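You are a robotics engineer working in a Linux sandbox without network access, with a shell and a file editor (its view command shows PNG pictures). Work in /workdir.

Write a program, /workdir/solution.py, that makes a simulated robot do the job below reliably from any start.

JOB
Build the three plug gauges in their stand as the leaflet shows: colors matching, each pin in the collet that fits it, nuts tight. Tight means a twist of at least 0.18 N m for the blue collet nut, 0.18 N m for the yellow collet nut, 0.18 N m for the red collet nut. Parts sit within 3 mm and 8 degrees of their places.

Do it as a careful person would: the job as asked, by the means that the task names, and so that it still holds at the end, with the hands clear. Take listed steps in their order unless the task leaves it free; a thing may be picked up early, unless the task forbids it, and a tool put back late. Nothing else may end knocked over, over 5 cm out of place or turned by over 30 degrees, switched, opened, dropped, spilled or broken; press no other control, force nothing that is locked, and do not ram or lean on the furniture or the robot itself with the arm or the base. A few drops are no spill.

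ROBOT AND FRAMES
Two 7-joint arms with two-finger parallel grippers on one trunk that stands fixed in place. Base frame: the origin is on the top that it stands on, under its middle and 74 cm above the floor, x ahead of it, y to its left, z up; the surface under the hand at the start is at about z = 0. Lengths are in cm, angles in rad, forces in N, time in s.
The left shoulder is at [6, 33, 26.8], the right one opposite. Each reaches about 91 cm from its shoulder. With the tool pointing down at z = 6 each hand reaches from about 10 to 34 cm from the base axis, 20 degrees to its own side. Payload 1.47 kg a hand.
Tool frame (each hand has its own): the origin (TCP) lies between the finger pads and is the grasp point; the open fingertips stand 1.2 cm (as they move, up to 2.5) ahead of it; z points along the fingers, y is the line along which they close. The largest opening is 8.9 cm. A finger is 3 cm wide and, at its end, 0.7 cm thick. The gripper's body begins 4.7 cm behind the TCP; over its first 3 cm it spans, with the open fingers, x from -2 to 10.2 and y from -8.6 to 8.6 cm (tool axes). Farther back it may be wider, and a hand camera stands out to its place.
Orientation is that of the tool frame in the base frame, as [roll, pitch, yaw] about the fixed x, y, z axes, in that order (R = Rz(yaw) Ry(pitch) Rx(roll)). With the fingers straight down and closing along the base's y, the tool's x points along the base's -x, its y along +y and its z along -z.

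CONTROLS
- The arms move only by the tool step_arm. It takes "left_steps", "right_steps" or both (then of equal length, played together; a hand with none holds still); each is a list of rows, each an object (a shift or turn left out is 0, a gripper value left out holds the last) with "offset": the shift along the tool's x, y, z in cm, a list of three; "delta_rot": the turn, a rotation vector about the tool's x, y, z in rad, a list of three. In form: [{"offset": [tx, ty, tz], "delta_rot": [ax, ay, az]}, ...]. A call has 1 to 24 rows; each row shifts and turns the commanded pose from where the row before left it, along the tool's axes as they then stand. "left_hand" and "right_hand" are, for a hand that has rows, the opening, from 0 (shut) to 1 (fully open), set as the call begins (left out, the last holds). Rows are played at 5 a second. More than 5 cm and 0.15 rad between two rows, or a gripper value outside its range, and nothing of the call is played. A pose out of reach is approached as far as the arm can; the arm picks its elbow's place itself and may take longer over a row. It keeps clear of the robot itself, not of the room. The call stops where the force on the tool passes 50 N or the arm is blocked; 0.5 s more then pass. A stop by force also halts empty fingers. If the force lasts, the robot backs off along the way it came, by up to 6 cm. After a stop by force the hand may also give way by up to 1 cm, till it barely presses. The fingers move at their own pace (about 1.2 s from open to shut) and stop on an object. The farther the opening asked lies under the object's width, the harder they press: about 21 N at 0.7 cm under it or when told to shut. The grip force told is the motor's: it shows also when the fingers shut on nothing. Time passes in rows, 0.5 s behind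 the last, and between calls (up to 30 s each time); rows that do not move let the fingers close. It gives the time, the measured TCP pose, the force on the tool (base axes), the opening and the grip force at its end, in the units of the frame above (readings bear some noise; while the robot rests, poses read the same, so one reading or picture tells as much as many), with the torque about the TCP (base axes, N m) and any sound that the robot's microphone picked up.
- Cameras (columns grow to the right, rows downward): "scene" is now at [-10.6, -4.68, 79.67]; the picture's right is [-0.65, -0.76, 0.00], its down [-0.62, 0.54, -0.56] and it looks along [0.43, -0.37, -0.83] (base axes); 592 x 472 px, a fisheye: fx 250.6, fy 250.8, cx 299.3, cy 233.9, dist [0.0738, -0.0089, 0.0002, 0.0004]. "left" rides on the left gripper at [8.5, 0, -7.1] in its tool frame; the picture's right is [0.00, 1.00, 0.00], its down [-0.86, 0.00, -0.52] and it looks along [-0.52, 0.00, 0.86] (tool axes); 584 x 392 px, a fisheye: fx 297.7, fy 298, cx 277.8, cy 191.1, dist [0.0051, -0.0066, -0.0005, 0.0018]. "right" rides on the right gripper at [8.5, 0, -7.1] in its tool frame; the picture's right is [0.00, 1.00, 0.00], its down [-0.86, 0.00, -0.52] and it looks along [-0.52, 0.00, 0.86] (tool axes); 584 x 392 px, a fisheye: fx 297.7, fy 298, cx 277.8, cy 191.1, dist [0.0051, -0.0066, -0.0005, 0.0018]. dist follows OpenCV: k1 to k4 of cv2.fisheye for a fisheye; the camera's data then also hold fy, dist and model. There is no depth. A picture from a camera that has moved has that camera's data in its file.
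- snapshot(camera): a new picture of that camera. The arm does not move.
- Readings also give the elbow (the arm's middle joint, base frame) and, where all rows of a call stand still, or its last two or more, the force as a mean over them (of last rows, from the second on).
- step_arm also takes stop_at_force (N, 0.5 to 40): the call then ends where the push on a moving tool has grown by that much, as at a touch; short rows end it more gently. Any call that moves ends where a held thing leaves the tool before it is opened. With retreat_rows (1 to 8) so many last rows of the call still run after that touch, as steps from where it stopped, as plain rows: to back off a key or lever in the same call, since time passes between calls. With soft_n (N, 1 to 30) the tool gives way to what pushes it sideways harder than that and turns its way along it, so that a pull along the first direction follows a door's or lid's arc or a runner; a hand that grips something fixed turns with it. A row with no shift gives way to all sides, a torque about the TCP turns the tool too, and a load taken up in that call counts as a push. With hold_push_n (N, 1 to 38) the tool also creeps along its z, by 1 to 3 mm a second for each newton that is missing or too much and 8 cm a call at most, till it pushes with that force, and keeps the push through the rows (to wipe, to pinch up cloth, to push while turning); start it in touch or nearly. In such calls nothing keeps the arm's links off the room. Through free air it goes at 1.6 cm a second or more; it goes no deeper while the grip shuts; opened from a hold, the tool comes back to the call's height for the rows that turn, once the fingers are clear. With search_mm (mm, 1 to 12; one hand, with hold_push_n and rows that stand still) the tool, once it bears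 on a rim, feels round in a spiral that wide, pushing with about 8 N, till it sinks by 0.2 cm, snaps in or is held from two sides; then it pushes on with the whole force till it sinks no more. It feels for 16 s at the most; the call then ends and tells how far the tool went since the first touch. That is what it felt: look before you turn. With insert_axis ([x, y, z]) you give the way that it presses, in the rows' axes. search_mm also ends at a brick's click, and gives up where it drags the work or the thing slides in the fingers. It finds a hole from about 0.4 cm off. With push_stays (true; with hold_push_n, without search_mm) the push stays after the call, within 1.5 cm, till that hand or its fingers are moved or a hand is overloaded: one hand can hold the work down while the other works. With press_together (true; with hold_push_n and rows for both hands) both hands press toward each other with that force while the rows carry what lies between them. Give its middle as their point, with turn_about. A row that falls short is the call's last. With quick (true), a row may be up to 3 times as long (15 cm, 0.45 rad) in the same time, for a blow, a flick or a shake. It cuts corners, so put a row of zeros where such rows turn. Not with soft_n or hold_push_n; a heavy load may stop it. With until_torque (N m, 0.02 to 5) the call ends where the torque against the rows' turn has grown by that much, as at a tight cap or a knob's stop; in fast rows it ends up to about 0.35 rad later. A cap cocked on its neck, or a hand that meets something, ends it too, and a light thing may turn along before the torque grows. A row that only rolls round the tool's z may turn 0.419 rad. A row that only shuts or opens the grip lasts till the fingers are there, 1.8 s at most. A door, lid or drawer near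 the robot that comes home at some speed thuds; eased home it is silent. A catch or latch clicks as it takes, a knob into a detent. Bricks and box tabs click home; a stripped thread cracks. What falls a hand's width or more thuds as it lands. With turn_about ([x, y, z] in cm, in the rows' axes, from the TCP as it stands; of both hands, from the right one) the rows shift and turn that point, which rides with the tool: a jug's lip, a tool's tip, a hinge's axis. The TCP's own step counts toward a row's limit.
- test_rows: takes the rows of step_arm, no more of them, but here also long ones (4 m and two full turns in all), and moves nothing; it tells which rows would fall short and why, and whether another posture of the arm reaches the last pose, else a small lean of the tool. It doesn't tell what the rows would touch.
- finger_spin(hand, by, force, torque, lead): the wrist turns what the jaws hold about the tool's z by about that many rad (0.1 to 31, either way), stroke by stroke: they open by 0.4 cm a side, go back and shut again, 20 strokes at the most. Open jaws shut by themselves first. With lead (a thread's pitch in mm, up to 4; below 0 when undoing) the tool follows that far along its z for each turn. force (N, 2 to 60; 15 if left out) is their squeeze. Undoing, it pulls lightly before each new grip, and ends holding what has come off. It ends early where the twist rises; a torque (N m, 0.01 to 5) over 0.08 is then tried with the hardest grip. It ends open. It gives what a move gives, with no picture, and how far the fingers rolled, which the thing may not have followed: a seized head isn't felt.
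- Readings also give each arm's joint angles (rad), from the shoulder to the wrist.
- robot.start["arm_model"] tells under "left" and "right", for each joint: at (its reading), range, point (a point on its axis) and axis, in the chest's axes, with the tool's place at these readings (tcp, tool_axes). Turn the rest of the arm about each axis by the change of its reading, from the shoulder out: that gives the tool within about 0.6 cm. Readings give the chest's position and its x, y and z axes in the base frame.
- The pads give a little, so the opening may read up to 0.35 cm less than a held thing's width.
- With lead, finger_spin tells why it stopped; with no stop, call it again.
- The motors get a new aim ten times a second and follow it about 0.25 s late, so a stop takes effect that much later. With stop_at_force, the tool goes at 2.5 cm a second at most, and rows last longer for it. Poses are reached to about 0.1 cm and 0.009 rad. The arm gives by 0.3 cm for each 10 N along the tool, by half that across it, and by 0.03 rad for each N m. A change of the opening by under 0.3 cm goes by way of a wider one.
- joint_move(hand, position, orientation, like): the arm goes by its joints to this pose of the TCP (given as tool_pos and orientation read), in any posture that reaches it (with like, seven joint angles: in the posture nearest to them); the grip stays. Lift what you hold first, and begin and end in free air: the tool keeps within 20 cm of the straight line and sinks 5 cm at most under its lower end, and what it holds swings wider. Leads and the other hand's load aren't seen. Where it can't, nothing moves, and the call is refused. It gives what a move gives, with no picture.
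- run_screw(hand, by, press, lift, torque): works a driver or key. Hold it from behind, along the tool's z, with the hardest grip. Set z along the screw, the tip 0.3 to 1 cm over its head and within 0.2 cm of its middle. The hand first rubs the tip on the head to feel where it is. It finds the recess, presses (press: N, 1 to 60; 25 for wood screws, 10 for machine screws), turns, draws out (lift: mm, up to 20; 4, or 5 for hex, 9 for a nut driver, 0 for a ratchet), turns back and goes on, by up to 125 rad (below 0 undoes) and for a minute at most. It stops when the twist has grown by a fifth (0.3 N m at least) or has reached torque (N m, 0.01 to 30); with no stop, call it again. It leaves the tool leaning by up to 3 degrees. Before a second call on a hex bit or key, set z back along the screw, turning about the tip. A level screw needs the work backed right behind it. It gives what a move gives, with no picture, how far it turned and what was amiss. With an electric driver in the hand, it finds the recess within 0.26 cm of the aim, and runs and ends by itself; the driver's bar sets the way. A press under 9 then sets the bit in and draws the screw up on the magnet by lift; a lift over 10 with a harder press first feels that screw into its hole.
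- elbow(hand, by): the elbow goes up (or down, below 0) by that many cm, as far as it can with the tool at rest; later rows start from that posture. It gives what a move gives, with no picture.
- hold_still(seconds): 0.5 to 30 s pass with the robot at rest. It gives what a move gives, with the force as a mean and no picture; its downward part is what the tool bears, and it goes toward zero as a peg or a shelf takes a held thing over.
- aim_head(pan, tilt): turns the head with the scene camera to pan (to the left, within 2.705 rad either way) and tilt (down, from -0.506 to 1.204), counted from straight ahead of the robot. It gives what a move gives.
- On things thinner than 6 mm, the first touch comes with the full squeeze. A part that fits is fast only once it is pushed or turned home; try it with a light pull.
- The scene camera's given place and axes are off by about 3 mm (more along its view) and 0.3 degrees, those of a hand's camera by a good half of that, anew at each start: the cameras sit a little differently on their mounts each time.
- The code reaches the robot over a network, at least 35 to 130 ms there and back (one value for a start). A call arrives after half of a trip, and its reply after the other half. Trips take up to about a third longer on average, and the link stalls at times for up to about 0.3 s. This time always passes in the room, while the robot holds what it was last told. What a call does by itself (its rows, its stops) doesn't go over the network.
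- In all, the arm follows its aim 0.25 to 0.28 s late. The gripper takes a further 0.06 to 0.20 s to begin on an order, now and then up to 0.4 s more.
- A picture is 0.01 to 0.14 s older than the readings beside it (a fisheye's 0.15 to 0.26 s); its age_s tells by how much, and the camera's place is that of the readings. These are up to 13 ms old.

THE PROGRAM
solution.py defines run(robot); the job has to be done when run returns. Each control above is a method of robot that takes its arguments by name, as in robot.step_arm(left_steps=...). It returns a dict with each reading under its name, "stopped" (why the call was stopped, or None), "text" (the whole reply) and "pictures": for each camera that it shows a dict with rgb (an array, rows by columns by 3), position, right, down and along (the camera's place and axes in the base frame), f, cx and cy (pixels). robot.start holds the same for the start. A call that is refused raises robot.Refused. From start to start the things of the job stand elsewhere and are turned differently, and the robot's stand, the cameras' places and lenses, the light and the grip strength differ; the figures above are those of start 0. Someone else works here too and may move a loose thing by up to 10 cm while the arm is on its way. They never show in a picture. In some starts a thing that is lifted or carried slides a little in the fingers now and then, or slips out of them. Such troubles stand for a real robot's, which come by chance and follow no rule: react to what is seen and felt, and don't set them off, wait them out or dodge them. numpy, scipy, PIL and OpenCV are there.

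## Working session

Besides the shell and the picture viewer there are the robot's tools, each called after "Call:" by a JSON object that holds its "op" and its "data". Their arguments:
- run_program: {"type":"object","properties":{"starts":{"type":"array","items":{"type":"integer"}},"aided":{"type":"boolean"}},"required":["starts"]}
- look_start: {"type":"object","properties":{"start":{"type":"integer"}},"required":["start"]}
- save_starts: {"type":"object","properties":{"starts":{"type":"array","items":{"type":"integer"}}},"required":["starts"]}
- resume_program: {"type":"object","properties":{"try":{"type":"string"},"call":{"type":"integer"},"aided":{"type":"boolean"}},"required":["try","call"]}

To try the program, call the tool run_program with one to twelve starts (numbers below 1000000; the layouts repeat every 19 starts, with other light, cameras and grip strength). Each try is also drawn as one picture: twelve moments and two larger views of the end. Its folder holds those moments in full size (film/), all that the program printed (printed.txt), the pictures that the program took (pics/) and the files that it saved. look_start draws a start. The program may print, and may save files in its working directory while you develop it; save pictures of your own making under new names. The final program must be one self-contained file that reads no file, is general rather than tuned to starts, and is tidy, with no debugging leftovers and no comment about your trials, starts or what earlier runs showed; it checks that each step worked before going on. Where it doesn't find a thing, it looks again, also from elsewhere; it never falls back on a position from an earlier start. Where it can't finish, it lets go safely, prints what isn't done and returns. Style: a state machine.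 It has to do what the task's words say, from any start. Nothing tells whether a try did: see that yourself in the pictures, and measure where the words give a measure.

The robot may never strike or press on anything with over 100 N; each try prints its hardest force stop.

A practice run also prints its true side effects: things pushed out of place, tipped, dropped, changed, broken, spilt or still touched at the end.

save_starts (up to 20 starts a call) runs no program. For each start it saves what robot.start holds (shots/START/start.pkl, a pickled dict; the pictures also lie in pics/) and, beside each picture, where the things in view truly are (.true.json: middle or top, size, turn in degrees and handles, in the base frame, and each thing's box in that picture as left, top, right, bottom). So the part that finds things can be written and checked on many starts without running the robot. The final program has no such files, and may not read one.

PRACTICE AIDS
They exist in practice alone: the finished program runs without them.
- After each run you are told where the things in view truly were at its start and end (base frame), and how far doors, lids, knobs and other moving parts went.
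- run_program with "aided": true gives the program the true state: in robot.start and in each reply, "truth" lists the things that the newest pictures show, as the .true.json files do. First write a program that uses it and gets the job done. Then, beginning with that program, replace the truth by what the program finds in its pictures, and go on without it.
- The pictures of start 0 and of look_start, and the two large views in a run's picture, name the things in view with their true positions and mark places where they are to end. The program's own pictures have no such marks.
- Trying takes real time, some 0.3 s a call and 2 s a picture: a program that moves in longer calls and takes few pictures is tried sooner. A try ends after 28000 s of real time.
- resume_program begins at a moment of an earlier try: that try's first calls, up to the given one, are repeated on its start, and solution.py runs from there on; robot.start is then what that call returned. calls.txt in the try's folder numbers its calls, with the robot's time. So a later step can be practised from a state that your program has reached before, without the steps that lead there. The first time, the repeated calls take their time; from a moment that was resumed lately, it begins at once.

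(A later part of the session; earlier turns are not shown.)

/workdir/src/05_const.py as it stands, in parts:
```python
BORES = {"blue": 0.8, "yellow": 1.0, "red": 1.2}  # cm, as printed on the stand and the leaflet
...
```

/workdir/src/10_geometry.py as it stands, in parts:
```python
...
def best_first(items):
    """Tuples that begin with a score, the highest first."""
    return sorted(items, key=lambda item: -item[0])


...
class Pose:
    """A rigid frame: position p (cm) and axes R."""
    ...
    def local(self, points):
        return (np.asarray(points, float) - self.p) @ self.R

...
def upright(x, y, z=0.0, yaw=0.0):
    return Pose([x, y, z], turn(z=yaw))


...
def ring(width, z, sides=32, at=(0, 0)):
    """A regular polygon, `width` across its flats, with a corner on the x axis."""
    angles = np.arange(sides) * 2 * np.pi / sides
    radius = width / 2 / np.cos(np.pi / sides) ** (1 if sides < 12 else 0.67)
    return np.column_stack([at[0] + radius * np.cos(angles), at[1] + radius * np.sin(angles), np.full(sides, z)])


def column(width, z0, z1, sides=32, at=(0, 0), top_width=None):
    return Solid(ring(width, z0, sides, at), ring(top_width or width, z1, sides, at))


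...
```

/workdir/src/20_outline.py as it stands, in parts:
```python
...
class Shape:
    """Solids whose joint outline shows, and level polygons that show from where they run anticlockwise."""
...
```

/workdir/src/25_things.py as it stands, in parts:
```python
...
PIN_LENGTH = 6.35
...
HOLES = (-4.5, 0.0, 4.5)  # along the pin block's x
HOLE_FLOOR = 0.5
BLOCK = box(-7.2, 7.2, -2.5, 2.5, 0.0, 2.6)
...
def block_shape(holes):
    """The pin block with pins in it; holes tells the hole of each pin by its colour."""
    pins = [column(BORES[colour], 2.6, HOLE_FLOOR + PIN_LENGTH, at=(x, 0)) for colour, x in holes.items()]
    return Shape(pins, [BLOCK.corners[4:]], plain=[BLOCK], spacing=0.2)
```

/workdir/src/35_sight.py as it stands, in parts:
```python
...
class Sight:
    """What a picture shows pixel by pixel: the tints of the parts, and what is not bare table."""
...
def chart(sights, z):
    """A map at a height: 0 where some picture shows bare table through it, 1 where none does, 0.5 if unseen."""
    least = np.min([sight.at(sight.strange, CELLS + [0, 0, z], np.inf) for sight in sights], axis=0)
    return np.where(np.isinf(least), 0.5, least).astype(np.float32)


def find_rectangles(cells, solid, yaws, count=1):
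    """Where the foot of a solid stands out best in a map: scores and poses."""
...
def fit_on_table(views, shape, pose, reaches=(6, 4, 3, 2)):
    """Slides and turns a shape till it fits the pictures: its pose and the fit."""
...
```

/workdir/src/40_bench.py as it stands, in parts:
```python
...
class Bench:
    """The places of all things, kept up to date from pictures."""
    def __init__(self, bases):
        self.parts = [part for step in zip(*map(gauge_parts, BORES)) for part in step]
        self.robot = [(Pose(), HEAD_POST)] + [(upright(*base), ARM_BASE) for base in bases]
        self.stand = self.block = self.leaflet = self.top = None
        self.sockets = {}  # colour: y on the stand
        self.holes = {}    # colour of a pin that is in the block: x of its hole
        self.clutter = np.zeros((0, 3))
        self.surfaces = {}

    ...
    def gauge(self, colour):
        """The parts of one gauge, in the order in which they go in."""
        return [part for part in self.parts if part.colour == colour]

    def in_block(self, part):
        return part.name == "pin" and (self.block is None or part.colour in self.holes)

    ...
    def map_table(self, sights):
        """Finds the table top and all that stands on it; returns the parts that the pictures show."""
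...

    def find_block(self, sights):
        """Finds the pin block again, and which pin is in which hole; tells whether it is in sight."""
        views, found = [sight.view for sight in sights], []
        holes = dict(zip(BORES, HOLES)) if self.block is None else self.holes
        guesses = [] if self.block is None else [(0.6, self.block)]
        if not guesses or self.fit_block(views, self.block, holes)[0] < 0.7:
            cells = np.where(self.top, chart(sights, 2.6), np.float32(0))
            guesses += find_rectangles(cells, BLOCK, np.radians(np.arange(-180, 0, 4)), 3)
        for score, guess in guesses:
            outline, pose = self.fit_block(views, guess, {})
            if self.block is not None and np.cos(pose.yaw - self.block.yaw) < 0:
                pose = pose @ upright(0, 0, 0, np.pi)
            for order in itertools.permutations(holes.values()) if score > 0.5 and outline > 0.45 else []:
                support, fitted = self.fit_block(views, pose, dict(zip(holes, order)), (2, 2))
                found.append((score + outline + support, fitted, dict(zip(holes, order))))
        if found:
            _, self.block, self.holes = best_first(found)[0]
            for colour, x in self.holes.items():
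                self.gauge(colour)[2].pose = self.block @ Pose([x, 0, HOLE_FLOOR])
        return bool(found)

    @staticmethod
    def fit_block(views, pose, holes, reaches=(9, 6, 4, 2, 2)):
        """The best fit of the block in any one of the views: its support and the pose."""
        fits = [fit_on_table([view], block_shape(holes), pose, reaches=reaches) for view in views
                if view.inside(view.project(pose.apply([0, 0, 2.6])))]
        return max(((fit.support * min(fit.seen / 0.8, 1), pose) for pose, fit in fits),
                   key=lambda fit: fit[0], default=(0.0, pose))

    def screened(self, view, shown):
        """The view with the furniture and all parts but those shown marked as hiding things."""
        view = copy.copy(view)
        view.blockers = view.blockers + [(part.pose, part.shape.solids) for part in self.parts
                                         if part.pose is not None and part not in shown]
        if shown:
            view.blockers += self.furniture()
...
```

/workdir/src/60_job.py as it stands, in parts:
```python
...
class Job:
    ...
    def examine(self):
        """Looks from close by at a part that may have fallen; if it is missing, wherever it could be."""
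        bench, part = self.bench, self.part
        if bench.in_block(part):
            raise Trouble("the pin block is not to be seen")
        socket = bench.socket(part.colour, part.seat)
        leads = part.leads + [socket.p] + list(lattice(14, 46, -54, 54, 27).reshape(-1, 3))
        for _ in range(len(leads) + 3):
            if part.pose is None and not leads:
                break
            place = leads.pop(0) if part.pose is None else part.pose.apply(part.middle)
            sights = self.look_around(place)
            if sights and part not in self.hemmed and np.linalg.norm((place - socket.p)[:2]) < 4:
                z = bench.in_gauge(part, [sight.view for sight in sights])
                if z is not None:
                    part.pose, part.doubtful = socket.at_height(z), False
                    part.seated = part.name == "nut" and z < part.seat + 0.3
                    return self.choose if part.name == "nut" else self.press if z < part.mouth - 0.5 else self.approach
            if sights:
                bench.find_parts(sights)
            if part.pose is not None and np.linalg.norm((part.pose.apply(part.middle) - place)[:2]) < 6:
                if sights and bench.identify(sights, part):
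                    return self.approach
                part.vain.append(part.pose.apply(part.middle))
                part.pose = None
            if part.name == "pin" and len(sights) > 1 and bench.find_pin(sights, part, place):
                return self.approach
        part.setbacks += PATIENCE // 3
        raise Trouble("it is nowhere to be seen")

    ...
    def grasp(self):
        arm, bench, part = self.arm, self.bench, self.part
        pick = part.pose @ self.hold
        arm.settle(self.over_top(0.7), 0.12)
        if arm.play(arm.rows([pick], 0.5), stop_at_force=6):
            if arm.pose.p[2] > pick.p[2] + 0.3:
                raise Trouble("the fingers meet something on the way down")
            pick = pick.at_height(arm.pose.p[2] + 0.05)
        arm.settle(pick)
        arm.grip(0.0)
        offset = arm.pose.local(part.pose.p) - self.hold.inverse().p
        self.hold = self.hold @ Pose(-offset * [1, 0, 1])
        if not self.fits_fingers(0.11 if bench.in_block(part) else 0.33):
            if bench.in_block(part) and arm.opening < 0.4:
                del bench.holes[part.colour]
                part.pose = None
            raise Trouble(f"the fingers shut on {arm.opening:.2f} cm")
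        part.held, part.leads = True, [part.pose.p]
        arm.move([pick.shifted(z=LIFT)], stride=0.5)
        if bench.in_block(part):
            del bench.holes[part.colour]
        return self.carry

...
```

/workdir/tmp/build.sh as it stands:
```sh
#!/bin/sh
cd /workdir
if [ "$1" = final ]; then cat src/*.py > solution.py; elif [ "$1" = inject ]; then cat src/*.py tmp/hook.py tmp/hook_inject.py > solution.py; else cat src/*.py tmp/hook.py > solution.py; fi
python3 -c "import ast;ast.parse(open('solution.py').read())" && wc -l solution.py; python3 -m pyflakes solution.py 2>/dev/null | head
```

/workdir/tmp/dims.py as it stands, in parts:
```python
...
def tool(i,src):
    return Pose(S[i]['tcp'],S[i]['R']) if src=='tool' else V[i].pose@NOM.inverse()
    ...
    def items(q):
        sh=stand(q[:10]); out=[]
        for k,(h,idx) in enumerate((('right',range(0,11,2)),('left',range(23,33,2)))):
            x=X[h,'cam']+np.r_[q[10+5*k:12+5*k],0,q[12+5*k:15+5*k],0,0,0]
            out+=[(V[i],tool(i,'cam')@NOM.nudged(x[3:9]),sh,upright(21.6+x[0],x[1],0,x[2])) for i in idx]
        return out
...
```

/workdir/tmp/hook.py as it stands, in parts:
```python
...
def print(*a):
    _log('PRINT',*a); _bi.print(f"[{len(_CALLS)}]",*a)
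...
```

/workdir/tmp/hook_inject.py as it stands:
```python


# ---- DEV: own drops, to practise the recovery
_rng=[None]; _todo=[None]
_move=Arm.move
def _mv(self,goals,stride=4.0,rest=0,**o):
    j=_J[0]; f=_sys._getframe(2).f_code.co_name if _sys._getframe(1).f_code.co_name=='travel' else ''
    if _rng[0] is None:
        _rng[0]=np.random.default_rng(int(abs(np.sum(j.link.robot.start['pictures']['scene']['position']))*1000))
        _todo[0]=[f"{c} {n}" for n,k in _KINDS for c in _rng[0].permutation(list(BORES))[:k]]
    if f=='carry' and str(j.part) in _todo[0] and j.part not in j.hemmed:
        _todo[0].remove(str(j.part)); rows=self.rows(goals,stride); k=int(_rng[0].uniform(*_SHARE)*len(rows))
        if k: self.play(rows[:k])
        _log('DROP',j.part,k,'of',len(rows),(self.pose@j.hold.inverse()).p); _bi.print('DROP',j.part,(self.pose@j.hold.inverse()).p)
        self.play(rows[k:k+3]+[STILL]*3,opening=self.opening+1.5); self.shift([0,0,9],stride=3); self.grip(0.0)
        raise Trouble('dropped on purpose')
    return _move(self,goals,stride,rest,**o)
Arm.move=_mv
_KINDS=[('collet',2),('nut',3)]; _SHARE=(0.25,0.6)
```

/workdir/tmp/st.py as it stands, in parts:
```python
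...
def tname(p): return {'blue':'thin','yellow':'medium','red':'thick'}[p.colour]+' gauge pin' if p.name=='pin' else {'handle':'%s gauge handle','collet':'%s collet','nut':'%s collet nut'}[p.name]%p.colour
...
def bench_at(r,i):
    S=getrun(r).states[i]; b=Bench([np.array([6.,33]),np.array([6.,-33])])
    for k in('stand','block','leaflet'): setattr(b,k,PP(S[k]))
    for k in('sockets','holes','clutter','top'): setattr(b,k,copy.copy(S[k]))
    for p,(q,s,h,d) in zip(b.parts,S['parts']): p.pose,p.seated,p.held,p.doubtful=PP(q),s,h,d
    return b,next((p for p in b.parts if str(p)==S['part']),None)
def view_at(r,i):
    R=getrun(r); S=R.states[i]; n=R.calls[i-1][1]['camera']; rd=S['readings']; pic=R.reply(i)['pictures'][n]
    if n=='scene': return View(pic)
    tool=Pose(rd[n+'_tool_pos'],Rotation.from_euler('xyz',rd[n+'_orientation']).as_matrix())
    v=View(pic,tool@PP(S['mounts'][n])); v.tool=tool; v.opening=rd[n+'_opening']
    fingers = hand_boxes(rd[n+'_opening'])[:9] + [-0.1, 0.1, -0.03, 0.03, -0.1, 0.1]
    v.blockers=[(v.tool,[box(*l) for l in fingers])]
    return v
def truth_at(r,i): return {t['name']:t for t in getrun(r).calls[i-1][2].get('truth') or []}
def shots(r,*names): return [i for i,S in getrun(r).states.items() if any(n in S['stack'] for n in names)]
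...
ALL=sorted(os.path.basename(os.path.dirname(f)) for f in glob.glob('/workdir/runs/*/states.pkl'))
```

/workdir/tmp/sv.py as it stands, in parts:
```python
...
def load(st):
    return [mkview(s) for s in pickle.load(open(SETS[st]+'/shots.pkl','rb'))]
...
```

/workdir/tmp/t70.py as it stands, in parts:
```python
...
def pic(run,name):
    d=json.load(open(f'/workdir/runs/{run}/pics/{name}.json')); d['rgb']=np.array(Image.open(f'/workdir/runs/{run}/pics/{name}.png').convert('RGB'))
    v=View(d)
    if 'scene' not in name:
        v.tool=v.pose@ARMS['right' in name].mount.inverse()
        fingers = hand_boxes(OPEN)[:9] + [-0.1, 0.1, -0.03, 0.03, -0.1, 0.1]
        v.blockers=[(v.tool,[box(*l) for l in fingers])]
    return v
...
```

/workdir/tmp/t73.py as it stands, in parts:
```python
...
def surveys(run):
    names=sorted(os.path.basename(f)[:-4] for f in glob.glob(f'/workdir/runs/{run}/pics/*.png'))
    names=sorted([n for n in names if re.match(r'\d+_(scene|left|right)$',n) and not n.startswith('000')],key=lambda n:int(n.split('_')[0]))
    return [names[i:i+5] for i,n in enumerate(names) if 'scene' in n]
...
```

View /workdir/tmp/a.png

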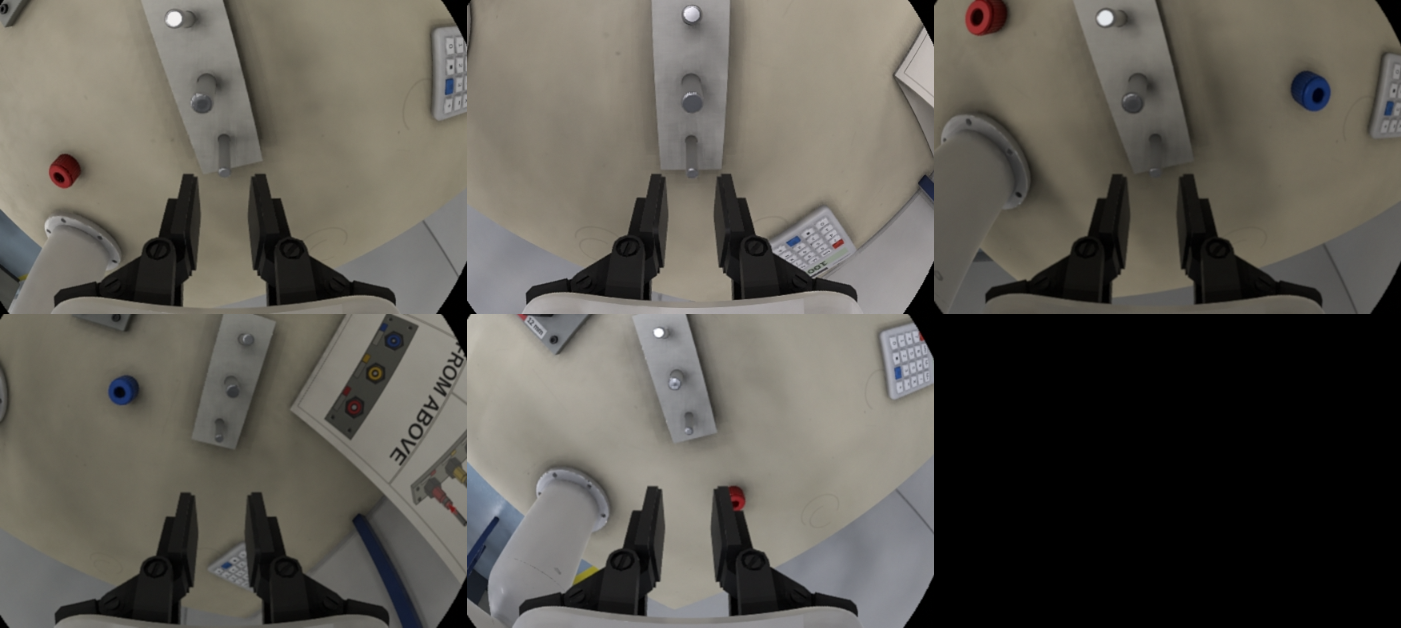

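```bash
cd /workdir && grep -h "fingers shut on" runs/0{16,17,18,19,20,21}*/log.txt | grep pin | head; cat > tmp/t77.py <<'EOF'
exec(open('/workdir/tmp/st.py').read())
K=int(os.environ['K'])
def shape(holes,rim,spacing,chamfer=0.0):
    top=HOLE_FLOOR+PIN_LENGTH
    pins=[column(BORES[c],2.6,top,at=(x,0)) for c,x in holes.items()]
    marks=[ring(BORES[c]-chamfer,top+0.001,at=(x,0)) for c,x in holes.items()] if rim else []
    return Shape(pins,[BLOCK.corners[4:]]+marks,plain=[BLOCK],spacing=spacing)
V={'now':(0,.2,0,(2,2)),'rim':(1,.2,0,(2,2)),'rim.1':(1,.2,.1,(2,2)),'r322':(0,.2,0,(3,2,2)),'r1':(0,.2,0,(2,1,1)),'rim r1':(1,.2,0,(2,1,1))}
out=[]
for run in [r for r in ALL if int(r[:3])>=16][K::2]:
    for i in shots(run,'locate'):
        b,part=bench_at(run,i)
        if part is None or not b.in_block(part) or len(b.holes)<2: continue
        T=truth_at(run,i); v=view_at(run,i)
        if any(tname(b.gauge(c)[2]) not in T for c in b.holes): continue
        o,pose=b.fit_block([v],b.block,{})
        if o<.6: continue
        true=tuple(min(HOLES,key=lambda x:abs(x-pose.local(T[tname(b.gauge(c)[2])]['centre'])[0])) for c in b.holes)
        if set(true)!=set(b.holes.values()): continue
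        row={}
        for name,(rim,sp,ch,re) in V.items():
            s={order:fit_on_table([v],shape(dict(zip(b.holes,order)),rim,sp,ch),pose,reaches=re)[1].support for order in itertools.permutations(true)}
            row[name]=s[true]-max(x for k,x in s.items() if k!=true)
        out.append((run,i,v.tool.p[2],len(true),row))
pickle.dump(out,open(f'/workdir/tmp/t77_{K}.pkl','wb'))
EOF
(K=0 python3 tmp/t77.py & K=1 python3 tmp/t77.py & wait) 2>&1 | tail; python3 - <<'EOF'
import pickle,numpy as np
D=sum((pickle.load(open(f'/workdir/tmp/t77_{k}.pkl','rb')) for k in (0,1)),[])
for name in D[0][4]:
    for lo,hi in((0,15),(15,40)):
        m=np.array([d[4][name] for d in D if lo<d[2]<hi]); print(name,lo,len(m),'wrong',(m<=0).sum(),np.percentile(m,[0,5,25,50]).round(3))
EOF
python3 - <<'EOF'
import pickle,glob,numpy as np,collections
O=collections.defaultdict(list)
for f in glob.glob('/workdir/runs/0*/states.pkl'):
    for i,S in pickle.load(open(f,'rb')).items():
        if S['part'] and 'pin' in S['part'] and 'carry' in S['stack']:
            r=S['readings']; n=max(('left','right'),key=lambda n:r[n+'_finger_force']); O[S['part']].append(r[n+'_opening'])
for k,v in O.items(): print(k,len(v),np.percentile(v,[0,5,50,95,100]).round(2))
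EOF
```

```text
now 0 81 wrong 4 [-0.083  0.003  0.076  0.151]
now 15 89 wrong 3 [-0.097  0.005  0.063  0.123]
rim 0 81 wrong 1 [-0.049  0.053  0.102  0.146]
rim 15 89 wrong 7 [-0.065 -0.003  0.043  0.111]
rim.1 0 81 wrong 3 [-0.008  0.011  0.054  0.105]
rim.1 15 89 wrong 16 [-0.064 -0.036  0.016  0.127]
r322 0 81 wrong 4 [-0.079  0.012  0.076  0.15 ]
r322 15 89 wrong 5 [-0.07   0.002  0.069  0.137]
r1 0 81 wrong 1 [-0.018  0.029  0.085  0.137]
r1 15 89 wrong 4 [-0.101  0.005  0.063  0.119]
rim r1 0 81 wrong 0 [0.039 0.062 0.117 0.16 ]
rim r1 15 89 wrong 3 [-0.037  0.01   0.057  0.103]
yellow pin 44 [0.97 0.97 1.   1.03 1.04]
red pin 45 [1.14 1.15 1.2  1.22 6.4 ]
blue pin 44 [0.77 0.77 0.8  0.82 0.83]
```

```bash
cd /workdir && python3 - <<'EOF'
def sub(path, old, new):
    s = open(path).read()
    assert s.count(old) == 1, (path, old)
    open(path, "w").write(s.replace(old, new))
s = open("src/40_bench.py").read()
a = s.index("    def find_block(self, sights):")
b = s.index("    @staticmethod\n    def fit_block")
new = '''    def find_block(self, sights):
        """Finds the pin block again, and which pin is in which hole; tells whether it is in sight."""
        views, found = [sight.view for sight in sights], []
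        holes = dict(zip(BORES, HOLES)) if self.block is None else self.holes
        orders = [dict(zip(holes, order)) for order in itertools.permutations(holes.values())]
        guesses = [] if self.block is None else [(0.7, self.block)]
        if not guesses or self.fit_block(views, self.block, holes)[0] < 0.6:
            cells = np.where(self.top, chart(sights, 2.6), np.float32(0))
            guesses += find_rectangles(cells, BLOCK, np.radians(np.arange(-180, 0, 4)), 3)
        for score, guess in guesses:
            outline, pose = self.fit_block(views, guess, {})
            if self.block is not None and np.cos(pose.yaw - self.block.yaw) < 0:
                pose = pose @ upright(0, 0, 0, np.pi)
            if score > 0.5 and outline > 0.45:
                fits = best_first((*self.fit_block(views, pose, order, (2, 1, 1)), order) for order in orders)
                found.append((score + outline + fits[0][0], fits))
        if not found:
            return False
        fits = best_first(found)[0][1]
        for pair in itertools.product(holes, holes.values()):
            self.votes[pair] += max(support for support, _, order in fits if pair in order.items()) / len(views)
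        _, self.block, self.holes = max(fits, key=lambda fit: sum(self.votes[pair] for pair in fit[2].items()))
        for colour, x in self.holes.items():
            self.gauge(colour)[2].pose = self.block @ Pose([x, 0, HOLE_FLOOR])
        return True

    def feel_hole(self, part, width):
        """Takes note of what the fingers found in place of a pin in the block: another pin, or nothing."""
        for colour in self.holes:
            self.votes[colour, self.holes[part.colour]] += 10 * (abs(BORES[colour] - width) < 0.1)
        if width < 0.4:
            del self.holes[part.colour]
            part.pose = None

'''
open("src/40_bench.py", "w").write(s[:a] + new + s[b:])
sub("src/40_bench.py", '''        self.clutter = np.zeros((0, 3))
        self.surfaces''', '''        self.votes = collections.Counter()  # colour and x: how much speaks for that pin being in that hole
        self.clutter = np.zeros((0, 3))
        self.surfaces''')
sub("src/25_things.py", '''    pins = [column(BORES[colour], 2.6, HOLE_FLOOR + PIN_LENGTH, at=(x, 0)) for colour, x in holes.items()]
    return Shape(pins, [BLOCK.corners[4:]], plain=[BLOCK], spacing=0.2)
''', '''    pins = [column(BORES[colour], 2.6, HOLE_FLOOR + PIN_LENGTH, at=(x, 0)) for colour, x in holes.items()]
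    return Shape(pins, [np.split(solid.corners, 2)[1] for solid in [BLOCK, *pins]], plain=[BLOCK], spacing=0.2)
''')
sub("src/60_job.py", '''            if bench.in_block(part) and arm.opening < 0.4:
                del bench.holes[part.colour]
                part.pose = None
''', '''            if bench.in_block(part):
                bench.feel_hole(part, arm.opening)
''')
EOF
cat > tmp/t78.py <<'EOF'
__name__='x'
import sys; sys.argv=sys.argv[:1]+[]; K=int(__import__('os').environ['K'])
exec(open('/workdir/tmp/t73.py').read())
n=bad=0; E=[]
for run in [r for r in ALL if int(r[:3])>=16][K::2]:
    b=Bench([np.array([6.,33]),np.array([6.,-33])]); b.find_parts=lambda s:[]; b.find_clutter=lambda *a:None
    b.map_table([Sight(pic(run,m)) for m in surveys(run)[0]])
    for i in shots(run,'locate'):
        b0,part=bench_at(run,i)
        if part is None or not b0.in_block(part): continue
        b.holes={c:x for c,x in b.holes.items() if c in b0.holes}
        T=truth_at(run,i); r=b.find_block([Sight(view_at(run,i))]); n+=1
        errs={c:np.linalg.norm(b.gauge(c)[2].pose.p[:2]-T[tname(b.gauge(c)[2])]['centre'][:2]) for c in b.holes if tname(b.gauge(c)[2]) in T}
        if view_at(run,i).tool.p[2]<15 and part.colour in errs: E.append(errs[part.colour])
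        if not r or max(errs.values(),default=0)>0.3: bad+=1; print(run,i,part,r,round(view_at(run,i).tool.p[2]),np.round(list(errs.values()),2))
print(n,'close looks',bad,'bad',np.percentile(E,[50,90,100]).round(2))
EOF
(K=0 python3 tmp/t78.py > tmp/o0.txt 2>&1 & K=1 python3 tmp/t78.py > tmp/o1.txt 2>&1 & wait); cat tmp/o0.txt tmp/o1.txt
```

```text
020_start79 553 blue pin True 19 [9.07 8.98 0.05]
112 close looks 1 bad [0.04 0.07 0.11]
018_start61 385 blue pin True 20 [0.07 4.45 4.54]
021_start88 390 blue pin True 19 [0.02 4.48 4.45]
121 close looks 2 bad [0.04 0.08 0.1 ]
```

```bash
cd /workdir && tmp/build.sh
```

```text
2023 solution.py
```

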